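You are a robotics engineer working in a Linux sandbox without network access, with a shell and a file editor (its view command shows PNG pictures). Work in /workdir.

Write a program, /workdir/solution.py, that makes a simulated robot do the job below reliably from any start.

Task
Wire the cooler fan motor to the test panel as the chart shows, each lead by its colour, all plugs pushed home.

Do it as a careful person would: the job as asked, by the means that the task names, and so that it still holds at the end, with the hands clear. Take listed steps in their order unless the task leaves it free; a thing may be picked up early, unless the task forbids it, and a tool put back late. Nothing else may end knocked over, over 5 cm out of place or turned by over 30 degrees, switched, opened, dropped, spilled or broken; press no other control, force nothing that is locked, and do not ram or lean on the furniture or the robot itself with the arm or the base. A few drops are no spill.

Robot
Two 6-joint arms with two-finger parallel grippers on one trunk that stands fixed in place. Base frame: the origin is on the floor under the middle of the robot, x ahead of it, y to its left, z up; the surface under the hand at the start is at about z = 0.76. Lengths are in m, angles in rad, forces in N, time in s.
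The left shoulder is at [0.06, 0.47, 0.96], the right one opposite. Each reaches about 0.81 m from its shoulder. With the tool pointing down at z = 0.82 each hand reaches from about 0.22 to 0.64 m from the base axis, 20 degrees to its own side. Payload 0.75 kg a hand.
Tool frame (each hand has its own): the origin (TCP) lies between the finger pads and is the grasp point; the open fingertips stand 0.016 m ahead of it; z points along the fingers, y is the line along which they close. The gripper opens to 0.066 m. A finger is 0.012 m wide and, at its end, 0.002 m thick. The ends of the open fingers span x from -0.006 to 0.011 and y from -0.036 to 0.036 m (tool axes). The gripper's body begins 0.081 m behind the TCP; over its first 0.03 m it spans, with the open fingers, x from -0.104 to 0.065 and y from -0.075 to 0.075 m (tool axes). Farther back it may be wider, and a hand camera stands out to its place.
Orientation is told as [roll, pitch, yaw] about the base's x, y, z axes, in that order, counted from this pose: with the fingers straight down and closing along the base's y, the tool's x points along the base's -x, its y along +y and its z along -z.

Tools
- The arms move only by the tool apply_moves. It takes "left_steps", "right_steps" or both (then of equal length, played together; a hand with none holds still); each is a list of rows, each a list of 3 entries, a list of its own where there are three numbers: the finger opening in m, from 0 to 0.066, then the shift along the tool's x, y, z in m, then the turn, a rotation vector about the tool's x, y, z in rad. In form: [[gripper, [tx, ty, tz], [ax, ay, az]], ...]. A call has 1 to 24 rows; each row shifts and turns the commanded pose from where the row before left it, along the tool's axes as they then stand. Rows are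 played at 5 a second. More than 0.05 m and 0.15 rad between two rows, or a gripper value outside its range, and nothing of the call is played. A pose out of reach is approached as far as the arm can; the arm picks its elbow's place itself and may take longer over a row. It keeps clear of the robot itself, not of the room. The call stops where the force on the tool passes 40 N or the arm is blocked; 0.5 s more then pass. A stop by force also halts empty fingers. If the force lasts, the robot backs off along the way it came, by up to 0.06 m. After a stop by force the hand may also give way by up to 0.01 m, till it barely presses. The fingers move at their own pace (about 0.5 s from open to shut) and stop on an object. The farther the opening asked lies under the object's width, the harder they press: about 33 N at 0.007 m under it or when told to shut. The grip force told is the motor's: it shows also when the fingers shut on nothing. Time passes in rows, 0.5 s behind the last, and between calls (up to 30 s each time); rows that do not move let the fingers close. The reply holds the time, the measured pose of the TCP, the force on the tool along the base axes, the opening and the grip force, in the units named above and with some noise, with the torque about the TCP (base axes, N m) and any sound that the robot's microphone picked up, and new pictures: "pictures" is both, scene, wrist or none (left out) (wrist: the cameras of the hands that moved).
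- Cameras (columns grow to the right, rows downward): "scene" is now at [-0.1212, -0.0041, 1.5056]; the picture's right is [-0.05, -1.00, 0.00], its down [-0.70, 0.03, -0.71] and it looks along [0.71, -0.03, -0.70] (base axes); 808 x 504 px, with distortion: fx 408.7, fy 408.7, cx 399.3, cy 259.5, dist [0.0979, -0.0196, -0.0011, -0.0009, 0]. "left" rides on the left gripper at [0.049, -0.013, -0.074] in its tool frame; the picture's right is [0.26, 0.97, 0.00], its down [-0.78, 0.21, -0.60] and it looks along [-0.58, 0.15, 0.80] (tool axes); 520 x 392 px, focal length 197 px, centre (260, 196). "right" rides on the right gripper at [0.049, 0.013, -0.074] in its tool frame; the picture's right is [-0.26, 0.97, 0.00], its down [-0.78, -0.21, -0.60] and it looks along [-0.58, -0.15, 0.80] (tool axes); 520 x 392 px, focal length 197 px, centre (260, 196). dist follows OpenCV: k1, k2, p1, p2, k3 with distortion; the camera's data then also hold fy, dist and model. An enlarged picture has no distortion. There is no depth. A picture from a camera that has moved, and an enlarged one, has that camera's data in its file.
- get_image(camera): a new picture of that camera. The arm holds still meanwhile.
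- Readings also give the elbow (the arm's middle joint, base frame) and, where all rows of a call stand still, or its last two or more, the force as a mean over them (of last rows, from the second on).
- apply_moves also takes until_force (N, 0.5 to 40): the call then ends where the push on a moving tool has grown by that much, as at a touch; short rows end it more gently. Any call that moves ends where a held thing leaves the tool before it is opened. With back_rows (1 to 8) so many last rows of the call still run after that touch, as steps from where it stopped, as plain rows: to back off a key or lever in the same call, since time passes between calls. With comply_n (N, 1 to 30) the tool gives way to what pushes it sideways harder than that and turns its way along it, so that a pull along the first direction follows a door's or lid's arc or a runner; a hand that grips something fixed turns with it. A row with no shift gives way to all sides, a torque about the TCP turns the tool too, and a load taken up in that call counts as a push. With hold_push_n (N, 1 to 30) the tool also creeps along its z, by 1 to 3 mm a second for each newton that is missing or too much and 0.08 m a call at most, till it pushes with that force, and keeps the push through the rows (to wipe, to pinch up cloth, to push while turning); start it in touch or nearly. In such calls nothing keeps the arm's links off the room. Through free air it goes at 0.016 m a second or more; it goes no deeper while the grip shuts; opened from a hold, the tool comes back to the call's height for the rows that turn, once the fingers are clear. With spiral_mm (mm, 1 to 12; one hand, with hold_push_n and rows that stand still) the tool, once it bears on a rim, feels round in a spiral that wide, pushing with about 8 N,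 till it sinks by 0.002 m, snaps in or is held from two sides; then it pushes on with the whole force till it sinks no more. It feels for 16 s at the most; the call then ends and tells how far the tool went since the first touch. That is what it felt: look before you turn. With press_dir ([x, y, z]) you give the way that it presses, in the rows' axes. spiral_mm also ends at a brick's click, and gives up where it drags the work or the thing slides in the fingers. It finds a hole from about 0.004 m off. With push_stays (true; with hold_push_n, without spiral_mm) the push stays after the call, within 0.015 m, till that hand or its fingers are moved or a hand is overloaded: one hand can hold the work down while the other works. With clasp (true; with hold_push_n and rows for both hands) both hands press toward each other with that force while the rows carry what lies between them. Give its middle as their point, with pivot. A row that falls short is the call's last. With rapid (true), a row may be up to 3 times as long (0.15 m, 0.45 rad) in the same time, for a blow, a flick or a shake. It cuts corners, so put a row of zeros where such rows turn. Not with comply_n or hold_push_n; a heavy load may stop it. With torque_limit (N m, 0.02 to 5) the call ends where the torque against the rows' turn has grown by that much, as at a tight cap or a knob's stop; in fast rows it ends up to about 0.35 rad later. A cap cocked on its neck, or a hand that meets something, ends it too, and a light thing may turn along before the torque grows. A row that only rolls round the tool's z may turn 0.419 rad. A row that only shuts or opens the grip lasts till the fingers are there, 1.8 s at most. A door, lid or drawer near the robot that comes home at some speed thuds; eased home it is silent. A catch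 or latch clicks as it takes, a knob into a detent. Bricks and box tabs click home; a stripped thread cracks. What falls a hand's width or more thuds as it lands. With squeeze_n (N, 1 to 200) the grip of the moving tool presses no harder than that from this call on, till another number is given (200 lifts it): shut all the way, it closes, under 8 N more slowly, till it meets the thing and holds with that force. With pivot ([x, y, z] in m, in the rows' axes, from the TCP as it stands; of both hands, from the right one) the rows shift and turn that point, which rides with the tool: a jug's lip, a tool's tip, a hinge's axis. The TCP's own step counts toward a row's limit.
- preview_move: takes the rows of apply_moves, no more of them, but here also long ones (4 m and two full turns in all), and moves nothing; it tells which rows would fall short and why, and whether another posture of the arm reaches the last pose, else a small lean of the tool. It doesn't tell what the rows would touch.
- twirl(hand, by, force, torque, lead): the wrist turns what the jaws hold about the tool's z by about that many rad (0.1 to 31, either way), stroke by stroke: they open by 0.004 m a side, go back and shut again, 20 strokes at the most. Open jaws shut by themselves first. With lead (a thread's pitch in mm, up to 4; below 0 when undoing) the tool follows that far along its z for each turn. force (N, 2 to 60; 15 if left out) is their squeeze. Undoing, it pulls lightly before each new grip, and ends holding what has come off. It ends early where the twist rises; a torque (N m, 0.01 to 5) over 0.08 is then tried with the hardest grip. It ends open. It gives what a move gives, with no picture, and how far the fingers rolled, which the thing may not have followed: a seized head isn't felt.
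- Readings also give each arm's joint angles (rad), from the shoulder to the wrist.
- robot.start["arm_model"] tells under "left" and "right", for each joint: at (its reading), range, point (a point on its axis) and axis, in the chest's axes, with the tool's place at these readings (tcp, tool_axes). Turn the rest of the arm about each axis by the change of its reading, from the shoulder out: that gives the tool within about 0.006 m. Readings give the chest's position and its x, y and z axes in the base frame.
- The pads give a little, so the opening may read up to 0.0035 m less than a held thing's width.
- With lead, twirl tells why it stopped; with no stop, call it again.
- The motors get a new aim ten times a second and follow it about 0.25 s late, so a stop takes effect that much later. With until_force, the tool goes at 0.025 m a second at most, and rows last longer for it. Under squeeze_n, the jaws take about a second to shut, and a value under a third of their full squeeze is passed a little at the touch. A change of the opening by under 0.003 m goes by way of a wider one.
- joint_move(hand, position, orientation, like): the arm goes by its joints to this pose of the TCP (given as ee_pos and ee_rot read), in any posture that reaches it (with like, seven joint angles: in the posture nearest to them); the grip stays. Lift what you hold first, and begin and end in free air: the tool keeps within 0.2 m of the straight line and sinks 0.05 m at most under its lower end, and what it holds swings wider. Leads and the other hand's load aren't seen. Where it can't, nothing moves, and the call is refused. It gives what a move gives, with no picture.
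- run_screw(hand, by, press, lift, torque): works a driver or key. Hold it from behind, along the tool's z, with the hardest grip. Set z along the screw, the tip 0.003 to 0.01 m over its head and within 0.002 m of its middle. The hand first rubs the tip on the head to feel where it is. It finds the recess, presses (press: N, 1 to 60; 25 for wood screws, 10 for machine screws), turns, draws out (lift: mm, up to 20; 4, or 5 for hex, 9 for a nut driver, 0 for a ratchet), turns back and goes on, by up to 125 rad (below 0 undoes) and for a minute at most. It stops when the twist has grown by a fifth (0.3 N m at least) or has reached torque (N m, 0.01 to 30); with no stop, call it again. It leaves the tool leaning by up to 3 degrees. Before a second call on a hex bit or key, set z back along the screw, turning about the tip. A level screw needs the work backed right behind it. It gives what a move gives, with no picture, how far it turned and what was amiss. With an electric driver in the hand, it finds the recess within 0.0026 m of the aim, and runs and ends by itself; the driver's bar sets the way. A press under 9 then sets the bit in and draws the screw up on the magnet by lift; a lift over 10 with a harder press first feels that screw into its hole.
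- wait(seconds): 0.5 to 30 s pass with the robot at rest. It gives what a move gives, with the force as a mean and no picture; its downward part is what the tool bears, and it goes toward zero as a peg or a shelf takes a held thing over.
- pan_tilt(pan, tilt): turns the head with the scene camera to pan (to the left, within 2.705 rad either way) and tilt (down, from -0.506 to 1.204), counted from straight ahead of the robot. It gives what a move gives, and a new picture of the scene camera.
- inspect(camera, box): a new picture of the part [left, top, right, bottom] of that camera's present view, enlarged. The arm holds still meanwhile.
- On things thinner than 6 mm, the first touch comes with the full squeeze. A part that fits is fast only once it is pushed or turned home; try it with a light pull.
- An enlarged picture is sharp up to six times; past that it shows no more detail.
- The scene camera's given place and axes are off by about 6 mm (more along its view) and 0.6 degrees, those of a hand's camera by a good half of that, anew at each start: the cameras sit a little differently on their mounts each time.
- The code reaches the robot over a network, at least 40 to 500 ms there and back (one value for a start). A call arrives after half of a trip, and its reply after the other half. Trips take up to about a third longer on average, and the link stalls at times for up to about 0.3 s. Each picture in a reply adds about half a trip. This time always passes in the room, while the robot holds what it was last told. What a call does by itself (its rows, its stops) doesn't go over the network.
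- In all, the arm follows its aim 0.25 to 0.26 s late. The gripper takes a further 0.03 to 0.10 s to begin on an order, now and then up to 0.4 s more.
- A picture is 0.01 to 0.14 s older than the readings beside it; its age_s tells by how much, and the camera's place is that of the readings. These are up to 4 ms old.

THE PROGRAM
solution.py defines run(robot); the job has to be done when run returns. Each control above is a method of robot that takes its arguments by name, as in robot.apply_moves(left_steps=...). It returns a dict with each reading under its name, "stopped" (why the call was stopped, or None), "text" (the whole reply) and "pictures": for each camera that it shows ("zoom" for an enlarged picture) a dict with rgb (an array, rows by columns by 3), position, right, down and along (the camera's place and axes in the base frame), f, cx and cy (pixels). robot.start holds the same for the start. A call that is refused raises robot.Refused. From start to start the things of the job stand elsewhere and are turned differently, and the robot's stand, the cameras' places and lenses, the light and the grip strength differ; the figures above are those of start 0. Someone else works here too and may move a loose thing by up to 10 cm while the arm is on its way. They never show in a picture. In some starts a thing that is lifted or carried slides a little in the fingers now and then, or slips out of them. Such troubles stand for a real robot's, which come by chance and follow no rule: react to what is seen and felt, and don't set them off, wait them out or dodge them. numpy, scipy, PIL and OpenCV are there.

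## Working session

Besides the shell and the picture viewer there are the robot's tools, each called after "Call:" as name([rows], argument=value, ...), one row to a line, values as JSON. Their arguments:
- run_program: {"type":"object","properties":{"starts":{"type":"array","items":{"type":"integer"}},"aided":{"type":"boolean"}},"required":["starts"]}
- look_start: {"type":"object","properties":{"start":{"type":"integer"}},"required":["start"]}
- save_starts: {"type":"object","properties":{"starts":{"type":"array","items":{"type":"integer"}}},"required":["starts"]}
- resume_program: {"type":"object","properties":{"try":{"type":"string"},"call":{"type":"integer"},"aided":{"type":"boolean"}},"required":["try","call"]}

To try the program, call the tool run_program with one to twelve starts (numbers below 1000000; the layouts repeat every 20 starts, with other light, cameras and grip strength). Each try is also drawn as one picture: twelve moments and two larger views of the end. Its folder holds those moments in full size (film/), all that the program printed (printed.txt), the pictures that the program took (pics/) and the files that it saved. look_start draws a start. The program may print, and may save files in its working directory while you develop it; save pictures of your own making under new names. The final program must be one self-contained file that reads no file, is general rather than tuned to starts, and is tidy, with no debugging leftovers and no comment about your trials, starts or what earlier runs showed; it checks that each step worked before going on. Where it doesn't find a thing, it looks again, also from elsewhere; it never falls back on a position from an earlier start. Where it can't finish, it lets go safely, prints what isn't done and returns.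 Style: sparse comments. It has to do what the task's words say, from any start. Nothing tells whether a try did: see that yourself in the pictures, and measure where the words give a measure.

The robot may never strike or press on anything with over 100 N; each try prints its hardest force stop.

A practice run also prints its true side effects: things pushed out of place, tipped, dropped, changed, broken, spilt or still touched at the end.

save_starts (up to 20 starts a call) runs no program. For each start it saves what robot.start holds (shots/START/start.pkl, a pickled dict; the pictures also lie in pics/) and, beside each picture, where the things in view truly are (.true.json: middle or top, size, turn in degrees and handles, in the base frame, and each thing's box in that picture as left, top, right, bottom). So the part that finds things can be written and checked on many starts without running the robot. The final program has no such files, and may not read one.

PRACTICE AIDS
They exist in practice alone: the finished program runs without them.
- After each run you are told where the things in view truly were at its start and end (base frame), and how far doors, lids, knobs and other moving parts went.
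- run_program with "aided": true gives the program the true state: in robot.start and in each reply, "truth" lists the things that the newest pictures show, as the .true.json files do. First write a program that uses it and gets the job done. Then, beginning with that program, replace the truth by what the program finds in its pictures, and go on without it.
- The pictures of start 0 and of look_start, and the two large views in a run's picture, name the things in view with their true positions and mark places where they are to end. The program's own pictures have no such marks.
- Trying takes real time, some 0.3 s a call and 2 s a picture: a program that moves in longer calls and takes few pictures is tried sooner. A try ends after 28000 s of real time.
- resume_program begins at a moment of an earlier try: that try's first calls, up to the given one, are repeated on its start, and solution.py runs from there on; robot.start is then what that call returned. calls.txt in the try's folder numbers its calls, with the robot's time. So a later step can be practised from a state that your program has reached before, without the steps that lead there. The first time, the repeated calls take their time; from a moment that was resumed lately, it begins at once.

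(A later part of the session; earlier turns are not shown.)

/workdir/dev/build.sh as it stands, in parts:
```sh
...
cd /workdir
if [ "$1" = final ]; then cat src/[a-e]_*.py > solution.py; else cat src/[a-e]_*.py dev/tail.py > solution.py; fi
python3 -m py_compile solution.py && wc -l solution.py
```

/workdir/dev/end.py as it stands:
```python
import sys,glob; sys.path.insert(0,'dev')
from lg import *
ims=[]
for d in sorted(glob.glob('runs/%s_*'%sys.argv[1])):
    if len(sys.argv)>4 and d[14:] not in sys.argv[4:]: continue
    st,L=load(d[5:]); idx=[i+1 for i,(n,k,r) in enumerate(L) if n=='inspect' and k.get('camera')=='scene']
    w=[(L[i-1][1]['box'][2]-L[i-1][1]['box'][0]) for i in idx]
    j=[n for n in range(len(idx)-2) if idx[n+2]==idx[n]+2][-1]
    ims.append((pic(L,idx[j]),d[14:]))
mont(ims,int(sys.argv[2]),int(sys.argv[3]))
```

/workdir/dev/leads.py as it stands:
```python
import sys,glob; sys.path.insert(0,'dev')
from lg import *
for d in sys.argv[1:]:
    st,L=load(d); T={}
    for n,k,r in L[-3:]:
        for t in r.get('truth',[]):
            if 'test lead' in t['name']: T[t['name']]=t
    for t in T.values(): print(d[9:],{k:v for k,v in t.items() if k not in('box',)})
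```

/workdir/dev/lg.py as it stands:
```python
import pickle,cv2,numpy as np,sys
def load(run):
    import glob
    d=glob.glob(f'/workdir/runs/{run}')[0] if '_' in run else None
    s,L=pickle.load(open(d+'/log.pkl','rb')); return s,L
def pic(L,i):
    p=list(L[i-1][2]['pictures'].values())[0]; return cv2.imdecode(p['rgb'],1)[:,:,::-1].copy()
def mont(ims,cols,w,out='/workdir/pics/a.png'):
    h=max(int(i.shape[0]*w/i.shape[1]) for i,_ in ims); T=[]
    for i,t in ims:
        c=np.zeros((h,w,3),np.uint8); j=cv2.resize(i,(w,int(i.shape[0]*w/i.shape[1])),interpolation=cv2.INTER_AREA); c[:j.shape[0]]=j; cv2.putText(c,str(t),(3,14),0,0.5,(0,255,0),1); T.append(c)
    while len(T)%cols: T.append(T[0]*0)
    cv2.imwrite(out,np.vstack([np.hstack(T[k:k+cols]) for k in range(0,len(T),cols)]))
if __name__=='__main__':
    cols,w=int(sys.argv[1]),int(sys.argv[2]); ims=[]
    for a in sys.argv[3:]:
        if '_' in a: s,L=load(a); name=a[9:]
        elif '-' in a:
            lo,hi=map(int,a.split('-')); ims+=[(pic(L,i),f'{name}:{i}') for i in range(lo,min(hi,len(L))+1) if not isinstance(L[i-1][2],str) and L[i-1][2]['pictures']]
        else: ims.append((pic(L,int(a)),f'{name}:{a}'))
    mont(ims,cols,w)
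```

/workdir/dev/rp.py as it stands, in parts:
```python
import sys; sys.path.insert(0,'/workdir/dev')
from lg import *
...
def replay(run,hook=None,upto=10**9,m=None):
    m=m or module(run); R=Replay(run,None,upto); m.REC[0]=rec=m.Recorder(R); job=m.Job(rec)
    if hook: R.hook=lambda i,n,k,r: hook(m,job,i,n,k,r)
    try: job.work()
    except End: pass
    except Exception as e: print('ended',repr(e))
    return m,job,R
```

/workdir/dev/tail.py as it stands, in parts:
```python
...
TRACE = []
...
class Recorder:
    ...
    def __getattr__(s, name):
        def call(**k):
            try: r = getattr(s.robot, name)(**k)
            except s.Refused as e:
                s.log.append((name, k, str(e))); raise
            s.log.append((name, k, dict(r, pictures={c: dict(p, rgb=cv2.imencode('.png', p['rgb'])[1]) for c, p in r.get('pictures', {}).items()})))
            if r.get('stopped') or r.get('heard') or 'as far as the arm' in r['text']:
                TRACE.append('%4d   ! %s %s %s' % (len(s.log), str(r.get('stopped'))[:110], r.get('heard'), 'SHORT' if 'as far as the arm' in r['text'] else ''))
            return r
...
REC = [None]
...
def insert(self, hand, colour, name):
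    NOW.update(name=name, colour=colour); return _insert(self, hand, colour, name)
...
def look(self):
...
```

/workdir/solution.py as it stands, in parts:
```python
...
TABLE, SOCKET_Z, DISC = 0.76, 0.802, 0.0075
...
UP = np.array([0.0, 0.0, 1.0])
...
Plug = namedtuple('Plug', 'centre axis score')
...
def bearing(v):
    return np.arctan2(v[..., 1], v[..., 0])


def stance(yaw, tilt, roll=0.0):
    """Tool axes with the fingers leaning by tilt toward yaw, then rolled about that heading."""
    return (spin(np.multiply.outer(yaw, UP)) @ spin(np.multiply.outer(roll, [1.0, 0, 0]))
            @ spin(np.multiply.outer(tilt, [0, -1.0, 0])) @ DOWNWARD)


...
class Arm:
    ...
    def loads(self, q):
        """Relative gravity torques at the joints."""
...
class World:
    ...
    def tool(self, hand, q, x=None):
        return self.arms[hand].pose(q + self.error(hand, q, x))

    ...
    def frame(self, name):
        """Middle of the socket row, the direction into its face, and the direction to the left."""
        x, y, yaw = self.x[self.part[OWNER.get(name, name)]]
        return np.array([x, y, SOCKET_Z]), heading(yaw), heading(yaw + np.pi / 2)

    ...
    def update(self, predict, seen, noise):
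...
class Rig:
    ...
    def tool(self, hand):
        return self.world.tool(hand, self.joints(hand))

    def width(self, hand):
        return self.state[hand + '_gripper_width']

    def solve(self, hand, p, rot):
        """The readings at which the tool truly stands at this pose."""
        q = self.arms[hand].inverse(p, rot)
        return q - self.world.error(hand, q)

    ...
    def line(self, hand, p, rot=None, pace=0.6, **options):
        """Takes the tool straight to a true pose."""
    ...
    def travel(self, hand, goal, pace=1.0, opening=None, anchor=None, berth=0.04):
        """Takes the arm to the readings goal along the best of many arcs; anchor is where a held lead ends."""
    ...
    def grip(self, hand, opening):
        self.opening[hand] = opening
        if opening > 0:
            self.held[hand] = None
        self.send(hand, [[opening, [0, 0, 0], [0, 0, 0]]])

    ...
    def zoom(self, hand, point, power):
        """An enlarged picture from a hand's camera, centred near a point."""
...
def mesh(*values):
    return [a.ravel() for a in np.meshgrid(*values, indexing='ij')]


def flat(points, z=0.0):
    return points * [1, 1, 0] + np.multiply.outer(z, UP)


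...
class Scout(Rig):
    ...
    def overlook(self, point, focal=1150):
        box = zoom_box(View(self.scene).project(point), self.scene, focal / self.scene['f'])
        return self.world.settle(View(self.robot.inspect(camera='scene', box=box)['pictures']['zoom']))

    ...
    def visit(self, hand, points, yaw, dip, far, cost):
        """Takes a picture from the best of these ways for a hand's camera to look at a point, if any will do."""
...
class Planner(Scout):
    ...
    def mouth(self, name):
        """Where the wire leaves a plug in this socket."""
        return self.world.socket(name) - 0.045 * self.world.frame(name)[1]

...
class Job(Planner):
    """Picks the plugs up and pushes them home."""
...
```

View /workdir/pics/a.png

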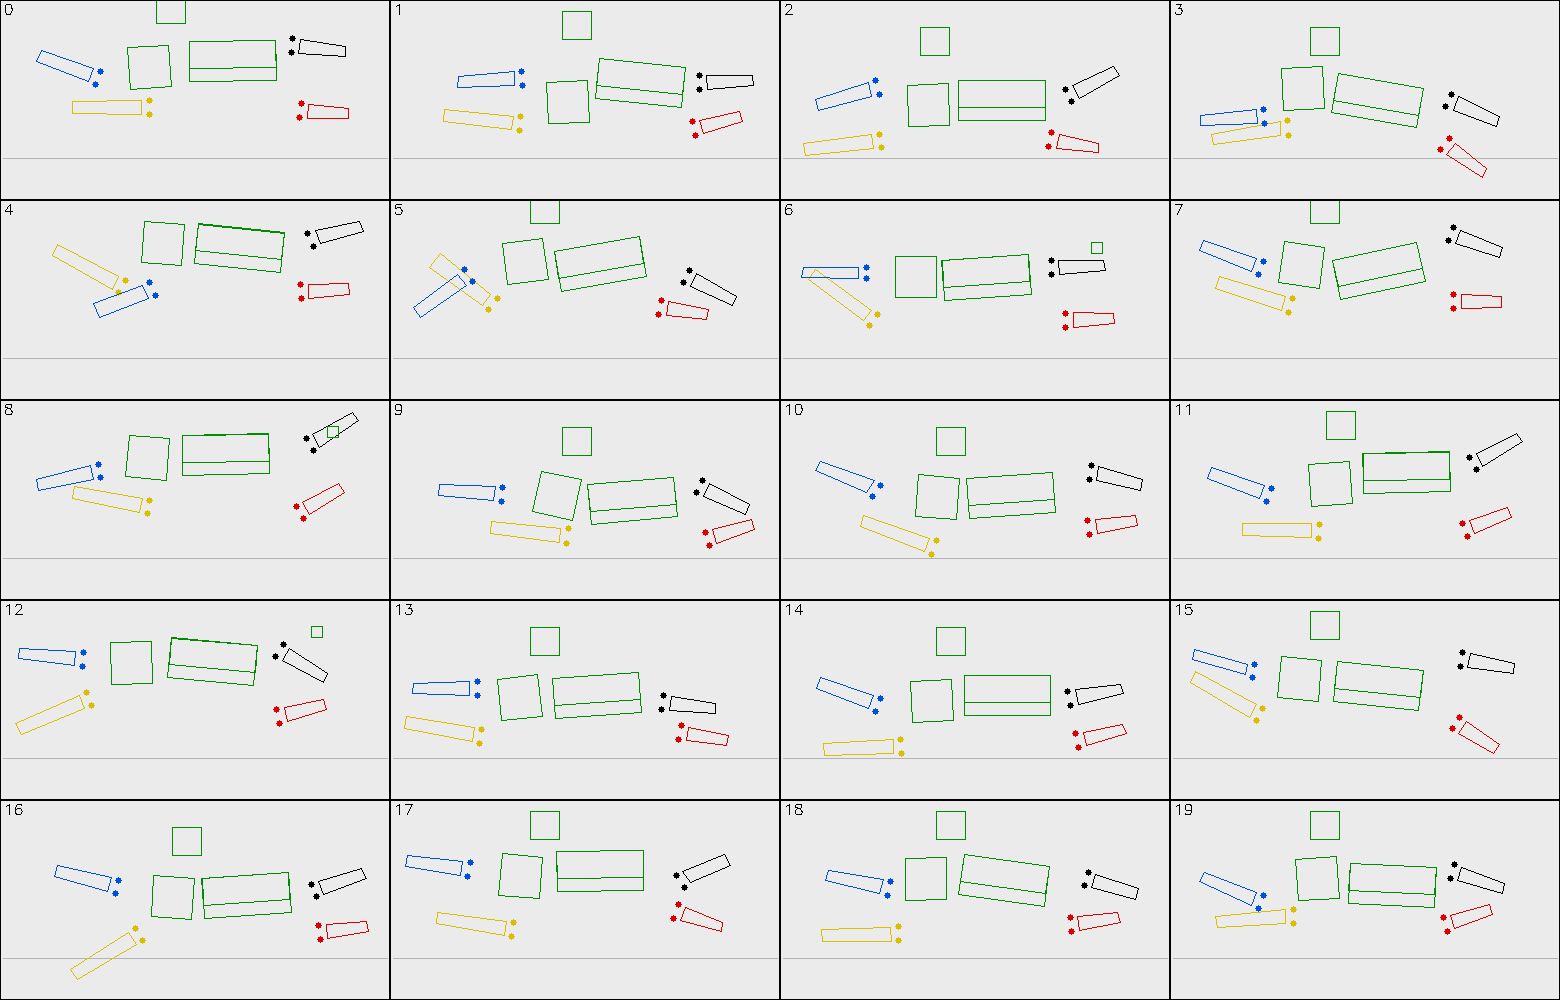

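```bash
cd /workdir; for s in 42 43 49 50 53 54; do echo "== $s"; grep -n "" runs/016_start$s/trace.txt | sed 's/^[0-9]*://' | awk '/LEAD/{f=1} f' | grep "LEAD\|tuck\|PEEK\|!\|SETBACK" | sed 's/  */ /g' | cut -c1-120; done
```

```text
== 42
 442 LEAD red (168,-169,6) (177,-202,7) (292,-188,42) (292,-146,42)
 442 LEAD yel (200,143,11) (224,-80,23) (273,182,42) (292,-104,42)
 442 LEAD blu (155,7,-20) (156,64,-16) (275,142,42) (292,-62,42)
 442 LEAD bla (158,72,-5) (165,26,-8) (276,102,42) (293,22,42)
 442 > tuck (RUN)
 445 PEEK above tcp (232,166,71) yaw -84 tilt 14 (316,-104,42|90|-123) (297,183,42|91|147)
 447 PEEK down tcp (235,167,20) yaw -84 tilt 14 (316,-104,42|90|-123) (297,183,41|94|173)
 448 > tuck (OUT)
 452 PEEK above tcp (246,-89,71) yaw 90 tilt 0 (316,-104,42|90|-123) (297,183,41|92|156)
 454 PEEK down tcp (246,-90,20) yaw 90 tilt 0 (316,-104,41|92|-162) (297,183,41|92|156)
 455 > tuck (START)
 459 PEEK above tcp (229,128,71) yaw -90 tilt 0 (316,-62,42|90|-93) (299,143,42|90|123)
 461 PEEK down tcp (231,128,20) yaw -89 tilt 0 (316,-62,42|90|-93) (299,143,41|93|169)
 462 > tuck (2.5 uF)
 465 PEEK above tcp (246,-52,71) yaw -89 tilt 0 (316,-62,42|90|-93) (299,143,41|92|159)
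 467 PEEK down tcp (247,-53,23) yaw -89 tilt 0 (316,-62,41|92|-101) (299,143,41|91|159)
 468 > tuck (N)
 471 PEEK above tcp (248,19,76) yaw -89 tilt 0 (300,103,42|90|-85) (317,22,42|90|87)
 473 PEEK down tcp (248,23,22) yaw -90 tilt 0 (300,103,42|90|-85) (317,22,41|93|73)
 474 > tuck (COM)
 477 PEEK above tcp (232,95,74) yaw -89 tilt 0 (300,103,42|90|-84) (317,22,41|92|80)
 479 PEEK down tcp (231,98,20) yaw -89 tilt 0 (300,103,41|93|-36) (317,22,41|92|81)
 480 > tuck (IN)
 484 PEEK above tcp (245,-143,72) yaw 89 tilt 0 (316,-146,42|90|58) (316,-188,42|90|5)
 486 PEEK down tcp (246,-141,21) yaw 89 tilt 0 (316,-146,41|92|11) (316,-188,42|90|5)
 487 > tuck (L)
 490 PEEK above tcp (245,-187,72) yaw 90 tilt 0 (316,-146,41|92|15) (316,-188,42|90|5)
 492 PEEK down tcp (246,-186,21) yaw 90 tilt 0 (316,-146,41|91|16) (315,-188,41|93|1)
 497 LEAD red (167,-170,7) (176,-202,8) (291,-188,41) (292,-146,41)
 497 LEAD yel (200,144,8) (229,-83,19) (273,182,41) (292,-104,41)
 497 LEAD blu (151,60,-16) (153,7,-17) (275,142,41) (292,-62,41)
 497 LEAD bla (155,71,2) (158,28,-1) (276,102,41) (293,22,41)
== 43
 430 LEAD red (177,-163,21) (178,-163,27) (263,-80,39) (282,-83,42)
 430 LEAD yel (244,-21,39) (290,-41,42) (290,218,35) (325,229,42)
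 430 LEAD blu (166,93,-4) (177,144,2) (296,0,42) (327,189,42)
 430 LEAD bla (185,104,8) (187,143,7) (312,82,42) (328,149,42)
 430 > tuck (RUN)
 433 PEEK above tcp (279,206,72) yaw -69 tilt 0 (349,230,42|90|140) (313,-46,42|91|80)
 435 PEEK down tcp (280,206,20) yaw -70 tilt 0 (349,230,41|92|167) (313,-46,42|91|80)
 436 > tuck (OUT)
 439 PEEK above tcp (245,-23,72) yaw -89 tilt 0 (349,230,42|91|149) (313,-46,42|91|80)
 441 PEEK down tcp (245,-22,20) yaw -89 tilt 0 (349,230,42|91|148) (313,-45,41|92|81)
 442 > tuck (START)
 445 PEEK above tcp (278,179,73) yaw -89 tilt 0 (320,-4,42|90|-121) (351,190,42|90|-151)
 447 PEEK down tcp (280,179,21) yaw -90 tilt 0 (320,-4,42|90|-122) (351,190,41|94|-177)
 448 > tuck (2.5 uF)
 451 PEEK above tcp (252,12,73) yaw -89 tilt 0 (320,-4,42|90|-122) (351,190,42|91|-175)
 453 PEEK down tcp (254,13,21) yaw -89 tilt 0 (320,-4,41|93|-164) (351,190,42|91|-175)
 454 > tuck (N)
 457 PEEK above tcp (263,85,74) yaw -89 tilt 0 (352,150,42|91|23) (335,78,42|90|79)
 459 PEEK down tcp (265,84,23) yaw -90 tilt 0 (352,150,42|91|23) (335,78,41|92|74)
 460 > tuck (COM)
 463 PEEK above tcp (280,144,74) yaw -90 tilt 0 (352,150,42|91|22) (335,78,41|91|76)
 465 PEEK down tcp (282,144,20) yaw -89 tilt 0 (352,150,41|94|4) (335,78,42|91|76)
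 466 > tuck (IN)
 469 PEEK above tcp (235,-78,73) yaw -90 tilt 0 (299,-128,42|90|-100) (306,-87,42|90|-94)
 471 PEEK down tcp (233,-74,16) yaw -89 tilt 0 (299,-128,42|90|-100) (306,-87,42|90|-94)
 472 > tuck (L)
 477 PEEK above tcp (228,-107,72) yaw 89 tilt 0 (299,-128,42|90|-100) (306,-87,42|90|-96)
 479 PEEK down tcp (227,-107,20) yaw 90 tilt 0 (299,-128,42|90|-100) (306,-87,42|90|-96)
 484 LEAD red (177,-163,22) (178,-164,27) (263,-80,39) (282,-83,42)
 484 LEAD yel (242,-19,26) (287,215,30) (290,-41,42) (325,229,42)
 484 LEAD blu (165,92,-1) (173,140,6) (296,0,41) (327,189,41)
 484 LEAD bla (184,117,7) (192,156,7) (312,83,41) (328,149,41)
== 49
 377 LEAD red (177,-224,73) (180,-257,71) (297,-219,42) (300,-261,42)
 377 LEAD yel (248,-158,35) (274,136,28) (293,-177,42) (315,147,42)
 377 LEAD blu (223,96,31) (239,-106,31) (290,-135,42) (307,108,42)
 377 LEAD bla (167,-6,4) (171,42,9) (284,-51,42) (299,69,42)
 377 > tuck (RUN)
 380 PEEK above tcp (259,158,72) yaw -90 tilt 0 (339,142,42|91|85) (317,-175,42|90|94)
 382 PEEK down tcp (259,156,19) yaw -89 tilt 0 (339,142,42|91|85) (317,-175,42|90|94)
 383 > tuck (OUT)
 387 PEEK above tcp (239,-174,71) yaw 90 tilt 0 (339,142,42|91|85) (317,-175,42|90|94)
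 389 PEEK down tcp (239,-174,21) yaw 89 tilt 0 (339,142,42|91|85) (317,-175,42|91|95)
 390 > tuck (START)
 394 PEEK above tcp (248,106,72) yaw -89 tilt 0 (314,-133,42|90|-86) (330,103,42|90|157)
 396 PEEK down tcp (254,105,22) yaw -89 tilt 0 (314,-133,42|90|-86) (330,103,41|94|157)
 397 > tuck (2.5 uF)
 401 PEEK above tcp (236,-133,72) yaw 89 tilt 0 (314,-133,42|90|-86) (330,103,42|91|130)
 403 PEEK down tcp (235,-134,20) yaw 89 tilt 0 (314,-133,42|90|-86) (330,103,42|91|128)
 404 > tuck (N)
 407 PEEK above tcp (227,-39,72) yaw 90 tilt 0 (323,64,42|90|77) (307,-49,42|90|74)
 409 PEEK down tcp (230,-40,21) yaw 89 tilt 0 (323,64,42|90|77) (307,-49,41|93|33)
 410 > tuck (COM)
 414 PEEK above tcp (242,71,73) yaw -90 tilt 0 (323,64,42|90|77) (307,-49,42|91|55)
 416 PEEK down tcp (244,73,20) yaw -89 tilt 0 (323,64,41|93|60) (307,-49,42|91|57)
 417 > tuck (IN)
 421 PEEK above tcp (242,-212,72) yaw 90 tilt 0 (321,-217,42|90|-59) (324,-259,42|90|-85)
 423 PEEK down tcp (243,-213,21) yaw 89 tilt 0 (321,-217,41|92|-6) (324,-259,42|90|-85)
 424 > tuck (L)
 427 PEEK above tcp (247,-260,72) yaw 90 tilt 0 (321,-217,41|91|-13) (324,-259,42|90|-85)
 429 PEEK down tcp (247,-259,21) yaw 90 tilt 0 (321,-217,42|91|-14) (324,-259,41|93|-67)
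 434 LEAD red (185,-262,15) (185,-220,9) (297,-219,41) (300,-261,41)
 434 LEAD yel (240,-152,33) (278,138,29) (293,-176,41) (315,147,42)
 434 LEAD blu (226,96,25) (239,-106,31) (290,-135,42) (307,108,41)
 434 LEAD bla (167,-7,6) (171,41,10) (284,-51,42) (299,69,41)
== 50
 376 LEAD red (191,-198,9) (194,-230,11) (313,-181,42) (316,-223,41)
 376 LEAD yel (200,146,55) (270,-129,40) (304,166,42) (310,-139,42)
 376 LEAD blu (228,-71,25) (230,95,23) (300,126,42) (307,-97,42)
 376 LEAD bla (169,61,1) (173,17,2) (296,86,42) (301,-14,42)
 376 > tuck (RUN)
 379 PEEK above tcp (255,159,73) yaw -89 tilt 0 (334,-138,42|90|-74) (328,164,42|90|101)
 381 PEEK down tcp (255,158,21) yaw -90 tilt 0 (334,-138,42|90|-74) (328,164,41|93|136)
 382 > tuck (OUT)
 386 PEEK above tcp (257,-143,71) yaw 90 tilt 0 (334,-138,42|90|-74) (328,164,42|91|107)
 388 PEEK down tcp (260,-142,19) yaw 89 tilt 0 (334,-138,42|91|-64) (328,164,42|91|105)
 389 > tuck (START)
 393 PEEK above tcp (249,109,72) yaw -90 tilt 0 (331,-96,42|90|-87) (324,124,42|90|-98)
 395 PEEK down tcp (252,108,21) yaw -89 tilt 0 (331,-96,42|90|-87) (324,124,41|92|-110)
 396 > tuck (2.5 uF)
 400 PEEK above tcp (255,-86,72) yaw 90 tilt 0 (331,-96,42|90|-87) (324,124,42|91|-105)
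 402 PEEK down tcp (259,-87,21) yaw 89 tilt 0 (331,-96,41|93|-90) (324,124,42|91|-104)
 403 > tuck (N)
 406 PEEK above tcp (252,-5,71) yaw 89 tilt 0 (320,84,42|91|-75) (325,-12,42|90|71)
 408 PEEK down tcp (253,-5,22) yaw 89 tilt 0 (320,84,42|91|-75) (325,-12,41|93|16)
 409 > tuck (COM)
 413 PEEK above tcp (246,83,71) yaw -89 tilt 0 (320,84,42|91|-75) (325,-12,41|92|22)
 415 PEEK down tcp (251,83,23) yaw -89 tilt 0 (320,84,41|94|-32) (325,-12,41|92|22)
 416 > tuck (IN)
 420 PEEK above tcp (261,-180,71) yaw 90 tilt 0 (337,-180,42|90|-84) (340,-222,42|91|23)
 422 PEEK down tcp (261,-182,19) yaw 89 tilt 0 (337,-180,41|93|-69) (340,-222,42|91|23)
 423 > tuck (L)
 426 PEEK above tcp (263,-226,71) yaw 89 tilt 0 (337,-180,41|91|-78) (340,-222,42|91|24)
 428 PEEK down tcp (264,-224,20) yaw 89 tilt 0 (337,-180,42|91|-79) (340,-222,41|93|8)
 433 LEAD red (187,-201,15) (193,-229,17) (313,-181,41) (316,-223,41)
 433 LEAD yel (198,150,43) (268,-125,35) (304,166,41) (310,-139,42)
 433 LEAD blu (231,97,18) (234,-74,20) (300,126,41) (307,-97,41)
 433 LEAD bla (168,62,10) (172,18,10) (296,86,41) (301,-14,41)
== 53
 376 LEAD red (192,-125,7) (195,-158,8) (313,-108,42) (315,-151,42)
 376 LEAD yel (219,191,19) (241,-41,27) (294,233,42) (310,-66,42)
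 376 LEAD blu (174,50,-5) (174,107,-6) (299,194,42) (307,-25,42)
 376 LEAD bla (176,126,2) (177,79,-1) (300,59,42) (304,153,42)
 376 > tuck (RUN)
 379 PEEK above tcp (253,212,73) yaw -89 tilt 0 (334,-65,42|90|-87) (318,236,42|91|179)
 381 PEEK down tcp (255,214,21) yaw -89 tilt 0 (334,-65,42|90|-87) (318,236,41|93|-178)
 382 > tuck (OUT)
 385 PEEK above tcp (263,-58,72) yaw -89 tilt 0 (334,-65,42|90|-87) (318,236,41|92|171)
 387 PEEK down tcp (267,-57,21) yaw -89 tilt 0 (334,-64,41|92|-89) (318,236,41|91|172)
 388 > tuck (START)
 391 PEEK above tcp (257,174,73) yaw -89 tilt 0 (331,-23,42|90|95) (323,196,42|90|137)
 393 PEEK down tcp (258,175,20) yaw -89 tilt 0 (331,-23,42|90|95) (323,196,41|92|169)
 394 > tuck (2.5 uF)
 397 PEEK above tcp (262,-20,72) yaw -90 tilt 0 (331,-23,42|90|95) (323,196,41|92|162)
 399 PEEK down tcp (263,-22,22) yaw -89 tilt 0 (331,-23,41|92|102) (323,196,41|91|161)
 400 > tuck (N)
 403 PEEK above tcp (256,54,75) yaw -89 tilt 0 (327,156,42|90|-94) (324,61,42|90|92)
 405 PEEK down tcp (258,54,24) yaw -89 tilt 0 (327,156,42|90|-93) (324,61,41|92|83)
 406 > tuck (COM)
 409 PEEK above tcp (261,143,74) yaw -89 tilt 0 (327,156,42|90|-92) (324,61,41|92|86)
 411 PEEK down tcp (261,143,20) yaw -90 tilt 0 (327,156,41|93|-28) (324,61,41|92|86)
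 412 > tuck (IN)
 416 PEEK above tcp (268,-106,72) yaw 90 tilt 0 (337,-107,42|90|-10) (339,-149,42|90|104)
 418 PEEK down tcp (269,-106,20) yaw 89 tilt 0 (337,-107,41|93|0) (339,-149,42|90|97)
 419 > tuck (L)
 422 PEEK above tcp (271,-153,73) yaw 89 tilt 0 (337,-107,41|92|-5) (339,-149,42|90|87)
 424 PEEK down tcp (271,-151,20) yaw 90 tilt 0 (337,-107,41|92|-5) (339,-149,41|93|9)
 429 LEAD red (191,-124,10) (194,-157,10) (313,-108,41) (315,-150,41)
 429 LEAD yel (220,191,15) (247,-41,22) (294,233,41) (310,-66,41)
 429 LEAD blu (170,54,-5) (173,108,-5) (299,193,41) (307,-24,41)
 429 LEAD bla (175,126,3) (176,79,1) (300,59,41) (303,154,41)
== 54
 345 LEAD red (184,-176,20) (186,-205,21) (307,-205,41) (308,-163,42)
 345 LEAD yel (211,129,17) (236,-93,25) (286,170,42) (309,-121,42)
 345 LEAD blu (167,-10,-10) (168,47,-9) (288,129,42) (309,-79,42)
 345 LEAD bla (172,54,-1) (179,8,-2) (290,90,42) (309,4,42)
 345 > tuck (RUN)
 348 PEEK above tcp (239,150,73) yaw -90 tilt 0 (333,-121,42|90|-91) (310,171,42|90|-172)
 350 PEEK down tcp (240,150,20) yaw -89 tilt 0 (333,-121,42|90|-91) (310,171,41|92|178)
 351 > tuck (OUT)
 355 PEEK above tcp (258,-106,72) yaw 90 tilt 0 (333,-121,42|90|-91) (310,171,41|92|174)
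 357 PEEK down tcp (262,-106,21) yaw 89 tilt 0 (332,-121,41|92|-95) (310,171,41|91|174)
 358 > tuck (START)
 362 PEEK above tcp (239,116,71) yaw -90 tilt 0 (333,-79,42|90|-97) (312,131,42|90|154)
 364 PEEK down tcp (242,116,20) yaw -89 tilt 0 (333,-79,42|90|-97) (312,131,41|93|175)
 365 > tuck (2.5 uF)
 369 PEEK above tcp (260,-65,71) yaw 89 tilt 0 (333,-79,42|90|-97) (312,131,41|92|165)
 371 PEEK down tcp (262,-66,20) yaw 89 tilt 0 (333,-79,41|93|-121) (312,131,41|92|165)
 372 > tuck (N)
 375 PEEK above tcp (262,9,71) yaw 89 tilt 0 (314,91,42|90|65) (333,4,42|90|75)
 377 PEEK down tcp (262,7,20) yaw 89 tilt 0 (314,91,42|90|65) (333,4,41|93|14)
 378 > tuck (COM)
 382 PEEK above tcp (241,81,72) yaw -89 tilt 0 (314,91,42|90|65) (333,4,41|92|24)
 384 PEEK down tcp (240,82,22) yaw -89 tilt 0 (314,91,42|91|12) (333,4,41|92|25)
 385 > tuck (IN)
 389 PEEK above tcp (259,-157,73) yaw 90 tilt 0 (332,-164,42|90|-88) (331,-205,42|91|-76)
 391 PEEK down tcp (262,-155,21) yaw 89 tilt 0 (332,-164,41|93|-75) (331,-205,42|91|-76)
 392 > tuck (L)
 395 PEEK above tcp (259,-199,73) yaw 89 tilt 0 (332,-164,41|92|-81) (331,-205,42|91|-76)
 397 PEEK down tcp (260,-200,20) yaw 90 tilt 0 (332,-164,41|92|-81) (331,-206,41|94|-34)
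 402 LEAD red (185,-179,26) (192,-211,26) (307,-206,41) (308,-163,41)
 402 LEAD yel (212,130,13) (241,-95,21) (286,170,41) (308,-121,41)
 402 LEAD blu (164,43,-8) (165,-10,-8) (288,129,41) (309,-79,41)
 402 LEAD bla (171,53,0) (175,10,-2) (290,90,41) (309,4,41)
```

```bash
cd /workdir; python3 dev/end.py 016 2 780 42 43 49 50 53 54
```

```text
(no output)
```

View /workdir/pics/a.png

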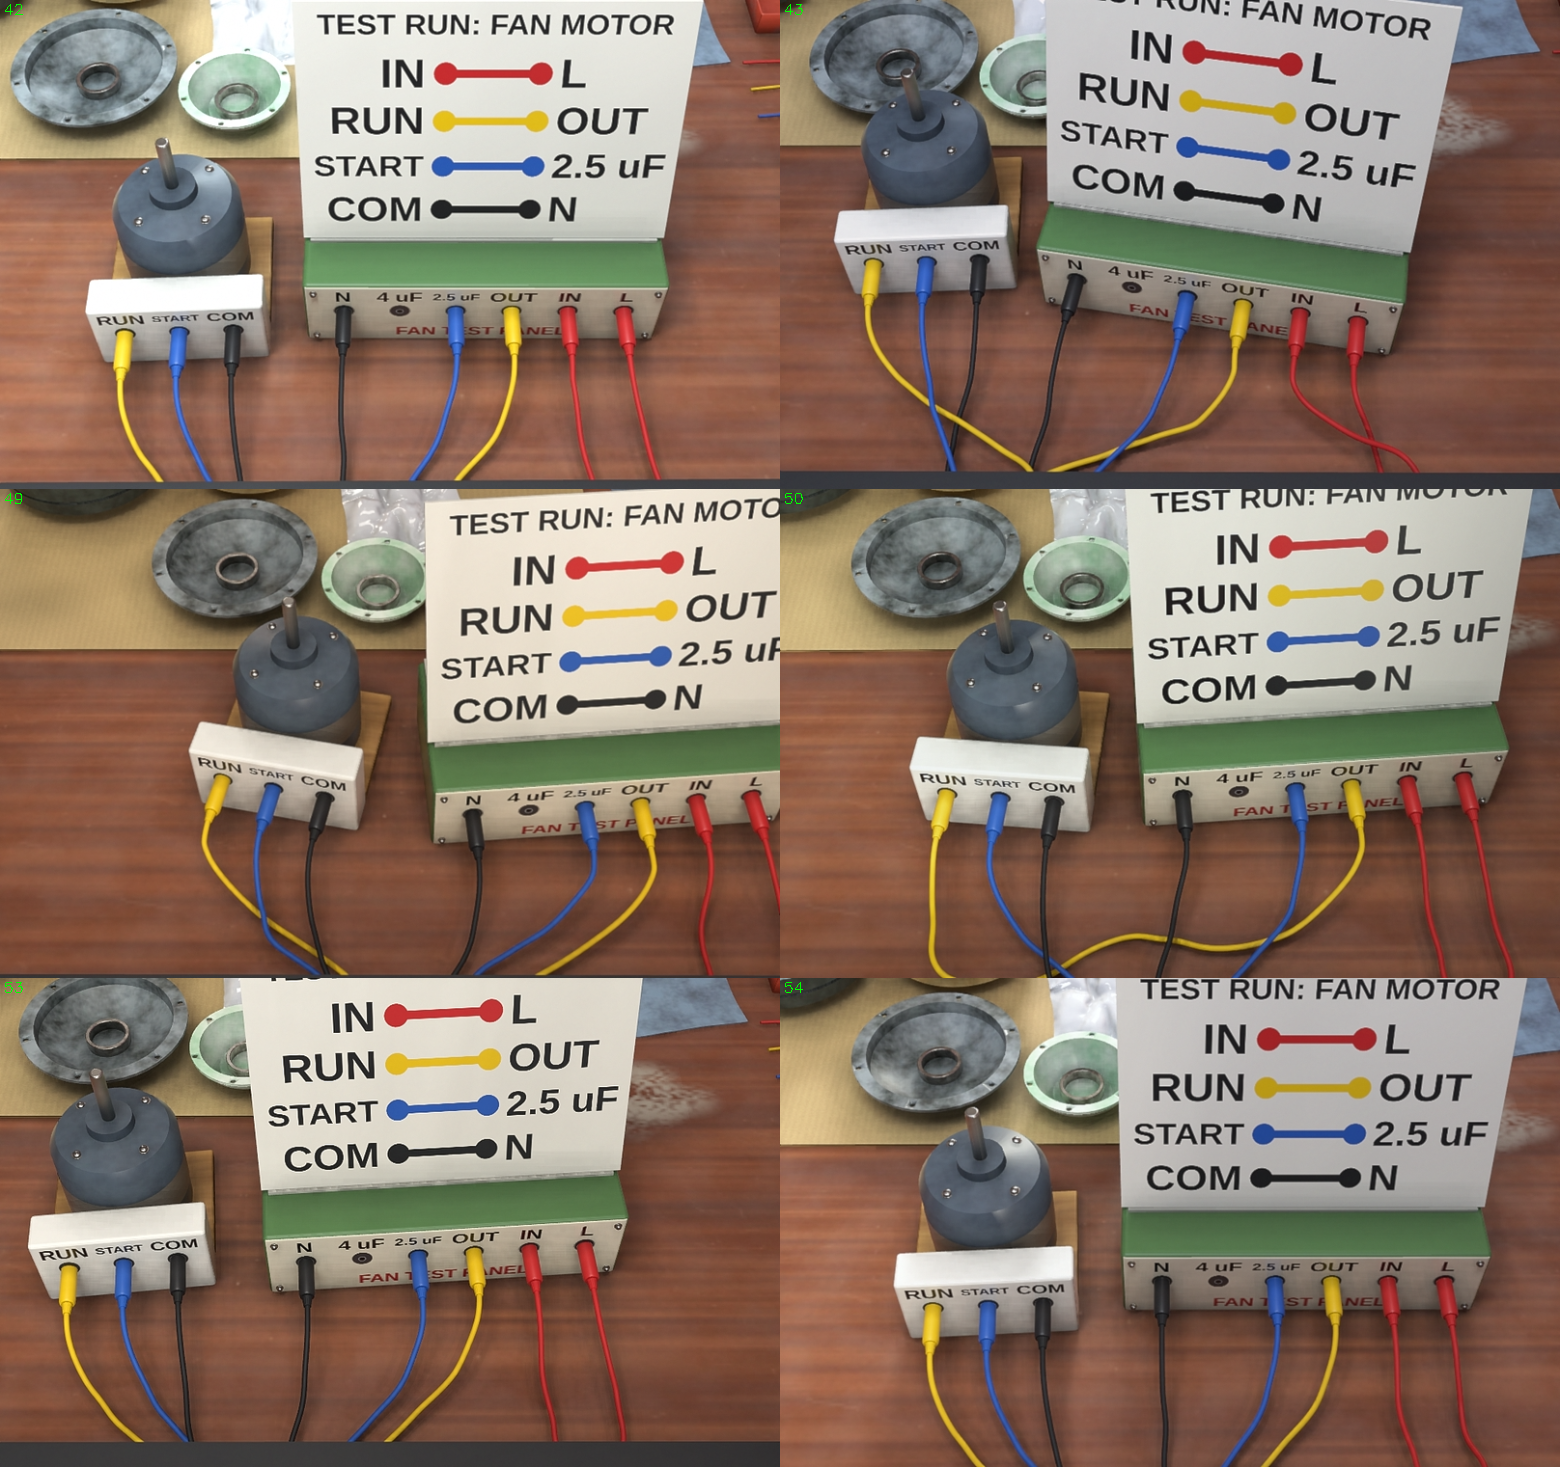

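```bash
cd /workdir; ls runs/016_start50 runs/016_start50/film | head -40; cat runs/016_start50/printed.txt; tail -5 runs/016_start50/calls.txt; grep -n "^ *37[4-8]" runs/016_start50/calls.txt | cut -c1-150; grep -rl "touched" runs/01[456]*/*.txt | head; python3 dev/leads.py 014_start13 014_start2 015_start22 015_start29 015_start33 016_start43 016_start50 | sed "s/'name': //; s/ test lead//; s/0\.//g" | cut -c1-190
```

```text
runs/016_start50:
calls.txt
film
film.png
log.pkl
pics
printed.txt
solution.py
trace.txt

runs/016_start50/film:
00_0s.png
01_23s.png
02_70s.png
03_101s.png
04_129s.png
05_187s.png
06_240s.png
07_338s.png
08_429s.png
09_530s.png
10_743s.png
11_804s.png
the plug cannot be brought to N as it is held
429 796.5 s apply_moves
430 801.6 s apply_moves
431 802.0 s inspect
432 802.7 s inspect
433 803.4 s inspect
374:374 680.6 s inspect
375:375 681.2 s inspect
376:376 681.8 s inspect
377:377 688.5 s apply_moves
378:378 689.8 s apply_moves
13 {'red', 'centre': [246, -133, 783], 'corners': [[192, -121, 764], [195, -154, 764], [315, -15, 802], [313, -108, 802]], 'top_z': 802}
13 {'yellow', 'centre': [222, 068, 793], 'corners': [[228, 188, 78], [233, -052, 775], [31, -066, 802], [294, 233, 802]], 'top_z': 827}
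13 {'blue', 'centre': [191, 192, 681], 'corners': [[156, 199, 668], [298, 194, 802], [298, 194, 802], [155, 201, 684]], 'top_z': 802}
13 {'black', 'centre': [2, 052, 712], 'corners': [[164, 046, 701], [163, 043, 719], [301, 059, 802], [301, 059, 802]], 'top_z': 802}
2 {'red', 'centre': [229, -205, 784], 'corners': [[179, -221, 785], [287, -278, 769], [292, -146, 802], [187, -188, 8]], 'top_z': 802}
2 {'yellow', 'centre': [213, 046, 809], 'corners': [[19, 158, 816], [253, -092, 794], [292, -104, 802], [273, 182, 802]], 'top_z': 85}
2 {'blue', 'centre': [182, 143, 665], 'corners': [[165, 13, 482], [275, 142, 802], [275, 142, 802], [156, 161, 663]], 'top_z': 802}
2 {'black', 'centre': [197, 003, 71], 'corners': [[162, -008, 701], [162, -012, 719], [292, 022, 802], [292, 022, 802]], 'top_z': 802}
22 {'red', 'centre': [228, -183, 795], 'corners': [[178, -193, 811], [186, -22, 794], [291, -187, 801], [292, -145, 802]], 'top_z': 811}
22 {'yellow', 'centre': [197, 035, 761], 'corners': [[2, 144, 771], [224, -079, 783], [292, -103, 802], [273, 182, 802]], 'top_z': 802}
22 {'blue', 'centre': [205, 037, 77], 'corners': [[157, 063, 743], [155, 007, 74], [293, -061, 802], [274, 142, 801]], 'top_z': 802}
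22 {'black', 'centre': [212, 054, 774], 'corners': [[16, 069, 751], [167, 024, 75], [293, 023, 802], [277, 102, 802]], 'top_z': 802}
29 {'red', 'centre': [23, -245, 783], 'corners': [[175, -236, 766], [18, -268, 765], [3, -26, 801], [296, -219, 802]], 'top_z': 802}
29 {'yellow', 'centre': [227, -011, 775], 'corners': [[247, -158, 796], [293, -177, 802], [315, 147, 802], [274, 136, 788]], 'top_z': 802}
29 {'blue', 'centre': [228, 002, 787], 'corners': [[248, -116, 802], [29, -135, 802], [307, 108, 802], [223, 099, 794]], 'top_z': 803}
29 {'black', 'centre': [217, 014, 783], 'corners': [[168, -006, 762], [283, -051, 802], [299, 069, 802], [171, 041, 769]], 'top_z': 802}
33 {'red', 'centre': [245, -134, 785], 'corners': [[19, -124, 769], [194, -157, 769], [316, -15, 801], [312, -108, 801]], 'top_z': 801}
33 {'yellow', 'centre': [222, 077, 776], 'corners': [[265, 221, 796], [246, -038, 791], [31, -066, 802], [294, 233, 802]], 'top_z': 802}
33 {'blue', 'centre': [223, 085, 78], 'corners': [[179, 122, 768], [173, 059, 754], [307, -024, 802], [299, 194, 802]], 'top_z': 802}
33 {'black', 'centre': [226, 101, 784], 'corners': [[171, 119, 769], [176, 076, 762], [301, 059, 802], [304, 154, 802]], 'top_z': 802}
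43 {'red', 'centre': [224, -128, 789], 'corners': [[177, -163, 782], [178, -164, 787], [282, -083, 802], [263, -08, 799]], 'top_z': 806}
43 {'yellow', 'centre': [235, 098, 779], 'corners': [[242, -019, 786], [29, -041, 802], [325, 229, 802], [287, 215, 79]], 'top_z': 802}
43 {'blue', 'centre': [229, 106, 779], 'corners': [[165, 092, 759], [296, 0, 801], [327, 189, 801], [173, 14, 766]], 'top_z': 801}
43 {'black', 'centre': [244, 127, 78], 'corners': [[184, 117, 767], [312, 083, 801], [328, 149, 801], [192, 156, 767]], 'top_z': 801}
50 {'red', 'centre': [247, -207, 785], 'corners': [[187, -201, 775], [193, -229, 777], [316, -223, 801], [313, -181, 801]], 'top_z': 801}
50 {'yellow', 'centre': [239, 032, 785], 'corners': [[198, 15, 803], [268, -125, 795], [31, -139, 802], [304, 166, 801]], 'top_z': 803}
50 {'blue', 'centre': [226, 011, 777], 'corners': [[231, 097, 778], [234, -074, 78], [307, -097, 801], [3, 126, 801]], 'top_z': 801}
50 {'black', 'centre': [223, 04, 782], 'corners': [[168, 062, 77], [172, 018, 77], [301, -014, 801], [296, 086, 801]], 'top_z': 801}
```

```bash
cd /workdir; cp -r src src_016; cat > dev/rs.py <<'EOF'
# rs.py RUN call exp.py : solution.py that takes up a job's state at that call
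import sys,zlib,base64,os; sys.path.insert(0,'/workdir/dev')
from rp import *
run,n,exp=sys.argv[1],int(sys.argv[2]),sys.argv[3]
cache=f'/tmp/rs_{run}_{n}.pkl'
if not os.path.exists(cache):
    m,job,R=replay(run,None,n)
    def plain(v):
        if isinstance(v,np.ndarray): return ('A',v.tolist())
        if isinstance(v,dict): return {k:plain(x) for k,x in v.items() if k not in('truth','text')}
        if type(v).__name__=='Plug': return ('P',[plain(np.asarray(x)) for x in v])
        return v
    def lean(d): return plain(dict(d,pictures={c:dict(p,rgb=None) for c,p in d.get('pictures',{}).items()}))
    S=dict(start=lean(R.start),state=lean(job.state),scene=plain(dict(job.scene,rgb=None)),world=plain(dict(x=job.world.x,cov=job.world.cov,last=job.world.last)),
           job=plain({k:getattr(job,k) for k in('lag','opening','held','seated','located','hangs','steps','misses','colour')}))
    pickle.dump(S,open(cache,'wb'))
S=pickle.load(open(cache,'rb'))
src=''.join(open('/workdir/'+f).read() for f in sorted(glob.glob('src/[a-e]_*.py'))+['dev/tail.py'])
src+='''
import zlib, base64
def _thaw(v):
    if isinstance(v, tuple) and v and v[0] == 'A': return np.array(v[1])
    if isinstance(v, tuple) and v and v[0] == 'P': return Plug(*[_thaw(x) for x in v[1]])
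    if isinstance(v, dict): return {k: _thaw(x) for k, x in v.items()}
    return v
def _run(rec):
    S = _thaw(pickle.loads(zlib.decompress(base64.b64decode(%r))))
    for c, p in S['start']['pictures'].items(): p['rgb'] = np.zeros((504, 808, 3) if c == 'scene' else (392, 520, 3), np.uint8)
    S['scene']['rgb'] = np.zeros((504, 808, 3), np.uint8)
    rec.start = S['start']; job = Job(rec); job.state, job.scene = S['state'], S['scene']
    job.world.__dict__.update(S['world']); job.__dict__.update(S['job'])
    experiment(job)
'''%base64.b64encode(zlib.compress(pickle.dumps(S))).decode()
open('/workdir/solution.py','w').write(src+open(exp).read())
EOF
cat > dev/x1.py <<'EOF'

def show(job, tag, colours=('red',)):
    job.overlook(np.array([0.25, -0.1, 0.78]), 1100)
    T = {t['name'][:3]: t for t in REC[0].log[-1][2].get('truth', []) if 'test lead' in t['name']}
    for c in colours:
        if c[:3] in T: TRACE.append('%4d   LEAD %s %s %s top %d' % (len(REC[0].log), tag, c[:3], ' '.join('(%d,%d,%d)' % tuple(1e3 * (np.array(k) - [0, 0, .76])) for k in sorted(T[c[:3]]['corners'])), 1e3 * T[c[:3]]['top_z'] - 760))
    job.zoom('left', np.array([0.25, -0.15, 0.8]), 4)
def experiment(job):
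    job.look()
    yaw, far = mesh(np.radians([-80, -90, -100]), (0.42, 0.46, 0.5))
    print(len(job.visit('left', np.array([0.25, -0.15, 0.8]), yaw, 0.35, far, 3 * far)))
    show(job, 'start')
    h = 'right'; _, inward, left = job.world.frame('L')
    rot = stance(bearing(inward), 0.15)
    def leg(name, back): return job.mouth(name) - back * inward
    # press and hold
    p = flat(leg('L', 0.04), TABLE + 0.02); r90 = stance(np.pi / 2, 0.0)
    job.travel(h, job.solve(h, p + 0.07 * UP, r90), opening=0.0)
    job.line(h, p, r90, pace=0.3); show(job, 'pressed')
    job.robot.wait(seconds=25); job.line(h, p + 0.07 * UP); show(job, 'after 25 s')
    for hold in (0, 25):
        p = flat(leg('IN', 0.055), TABLE + 0.022)
        job.travel(h, job.solve(h, p + 0.06 * UP, rot), opening=0.024)
        job.line(h, p, rot, pace=0.4); job.grip(h, 0.0); print('width', job.width(h)); show(job, 'gripped')
        for k, a in enumerate((0.5, 1.0)):
            job.line(h, job.mouth('IN') + 0.06 * (np.sin(a) * UP - np.cos(a) * inward), rot, pace=0.3)
        show(job, 'lifted')
        if hold: job.robot.wait(seconds=hold)
        job.grip(h, 0.024); show(job, 'released')
        job.line(h, job.tool(h)[0] + 0.08 * UP); job.robot.wait(seconds=10); show(job, 'later')
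EOF
time python3 dev/rs.py 016_start50 376 dev/x1.py; python3 -m py_compile solution.py; wc solution.py
```

```text
the plug cannot be brought to N as it is held
  1776  11625 122270 solution.py
real	1m18.173s
user	1m11.924s
sys	0m2.825s
```

Call:
resume_program(try="016_start50", call=376, aided=true)

```text
start 50: the program ran to its end; ended at 811 s after 49 calls; force stops 0; side effects: tr yellow lead is still touched; picture: runs/017_start50/film.png
truly, at the start (base frame, m): red test lead middle [0.319, -0.45, 0.763]; red banana plug middle [0.285, -0.358, 0.766], turned 6.0 degrees; red banana plug middle [0.328, -0.353, 0.766], turned 6.0 degrees; yellow test lead middle [0.292, 0.259, 0.762]; yellow banana plug middle [0.223, 0.136, 0.766], turned -21.0 degrees; yellow banana plug middle [0.265, 0.12, 0.766], turned -21.0 degrees; blue test lead middle [0.471, 0.415, 0.762]; blue banana plug middle [0.403, 0.32, 0.766], turned -35.0 degrees; blue banana plug middle [0.439, 0.295, 0.766], turned -35.0 degrees; black test lead middle [0.456, -0.461, 0.763]; black banana plug middle [0.458, -0.357, 0.766], turned -9.0 degrees; black banana plug middle [0.501, -0.363, 0.766], turned -8.0 degrees; wiring chart middle [0.426, -0.11, 0.926], turned -86.0 degrees; cooler fan motor middle [0.401, 0.117, 0.843], turned -95.0 degrees; fan test panel middle [0.407, -0.112, 0.797], turned -86.0 degrees; green motor cover middle [0.575, 0.075, 0.778], turned 90.0 degrees
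truly, at the end (base frame, m): red test lead middle [0.238, -0.2, 0.779]; red banana plug middle [0.311, -0.161, 0.766], turned -92.0 degrees; red banana plug middle [0.338, -0.218, 0.802], turned -52.0 degrees; yellow test lead middle [0.229, 0.135, 0.79]; yellow banana plug middle [0.264, -0.038, 0.766], turned -168.0 degrees; yellow banana plug middle [0.327, 0.163, 0.802], turned -94.0 degrees; blue test lead middle [0.223, 0.074, 0.792]; blue banana plug middle [0.266, -0.075, 0.766], turned -157.0 degrees; blue banana plug middle [0.321, 0.124, 0.802], turned -95.0 degrees; black test lead middle [0.22, 0.046, 0.773]; black banana plug middle [0.321, 0.084, 0.802], turned -34.0 degrees; black banana plug middle [0.319, -0.013, 0.767], turned 105.0 degrees; cooler fan motor middle [0.402, 0.117, 0.843], turned -95.0 degrees; wiring chart middle [0.429, -0.11, 0.926], turned -88.0 degrees; fan test panel middle [0.41, -0.111, 0.797], turned -88.0 degrees; green motor cover middle [0.575, 0.075, 0.778], turned 90.0 degrees
truly, parts that move: grey motor shaft turns from 0 (shut) to 360 (open) degrees: 0.1 at the start, 0.1 to 0.1 on the way, 0.1 at the end
1
width 0.0
width 0.0
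```

```bash
cd /workdir; cat runs/017_start50/trace.txt | cut -c1-200; python3 dev/lg.py 4 390 017_start50 1-49
```

```text
   0 > look ()
   3   locate ((view, view, view)) -> False
   3   TRUTH bla(319,-14,7|86) bla(321,83,42|90) blu(266,-75,6|90) blu(321,124,42|90) red(333,-176,42|91) red(339,-218,42|91) yel(263,-38,6|90) yel(327,163,42|90)
   3   LEAD red (190,-199,2) (196,-231,6) (309,-177,41) (315,-220,41)
   3   LEAD yel (178,201,25) (258,-15,6) (258,-15,6) (303,165,42)
   3   LEAD blu (177,120,33) (257,-53,6) (257,-53,6) (297,126,42)
   3   LEAD bla (166,29,-3) (167,73,3) (295,-15,8) (297,85,42)
   7   LEAD start red (190,-199,2) (196,-231,6) (309,-177,41) (315,-220,41) top 41
  11   LEAD pressed red (193,-196,5) (198,-228,2) (309,-177,41) (314,-219,40) top 41
  15   LEAD after 25 s red (188,-198,7) (195,-230,10) (309,-177,41) (315,-219,41) top 41
  20   LEAD gripped red (188,-201,7) (195,-233,10) (308,-178,41) (315,-219,41) top 41
  24   LEAD lifted red (198,-194,74) (202,-223,64) (309,-179,53) (315,-219,41) top 96
  27   LEAD released red (195,-190,4) (200,-224,7) (308,-177,41) (315,-219,41) top 53
  31   LEAD later red (195,-190,4) (200,-224,7) (308,-177,41) (315,-219,41) top 53
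  36   LEAD gripped red (194,-196,5) (201,-229,6) (308,-177,41) (315,-219,41) top 52
  40   LEAD lifted red (204,-186,79) (207,-217,64) (288,-176,65) (315,-219,41) top 119
  44   LEAD released red (189,-194,2) (194,-230,9) (287,-161,7) (314,-219,42) top 42
  48   LEAD later red (189,-194,2) (194,-230,9) (287,-161,7) (314,-219,42) top 42
```

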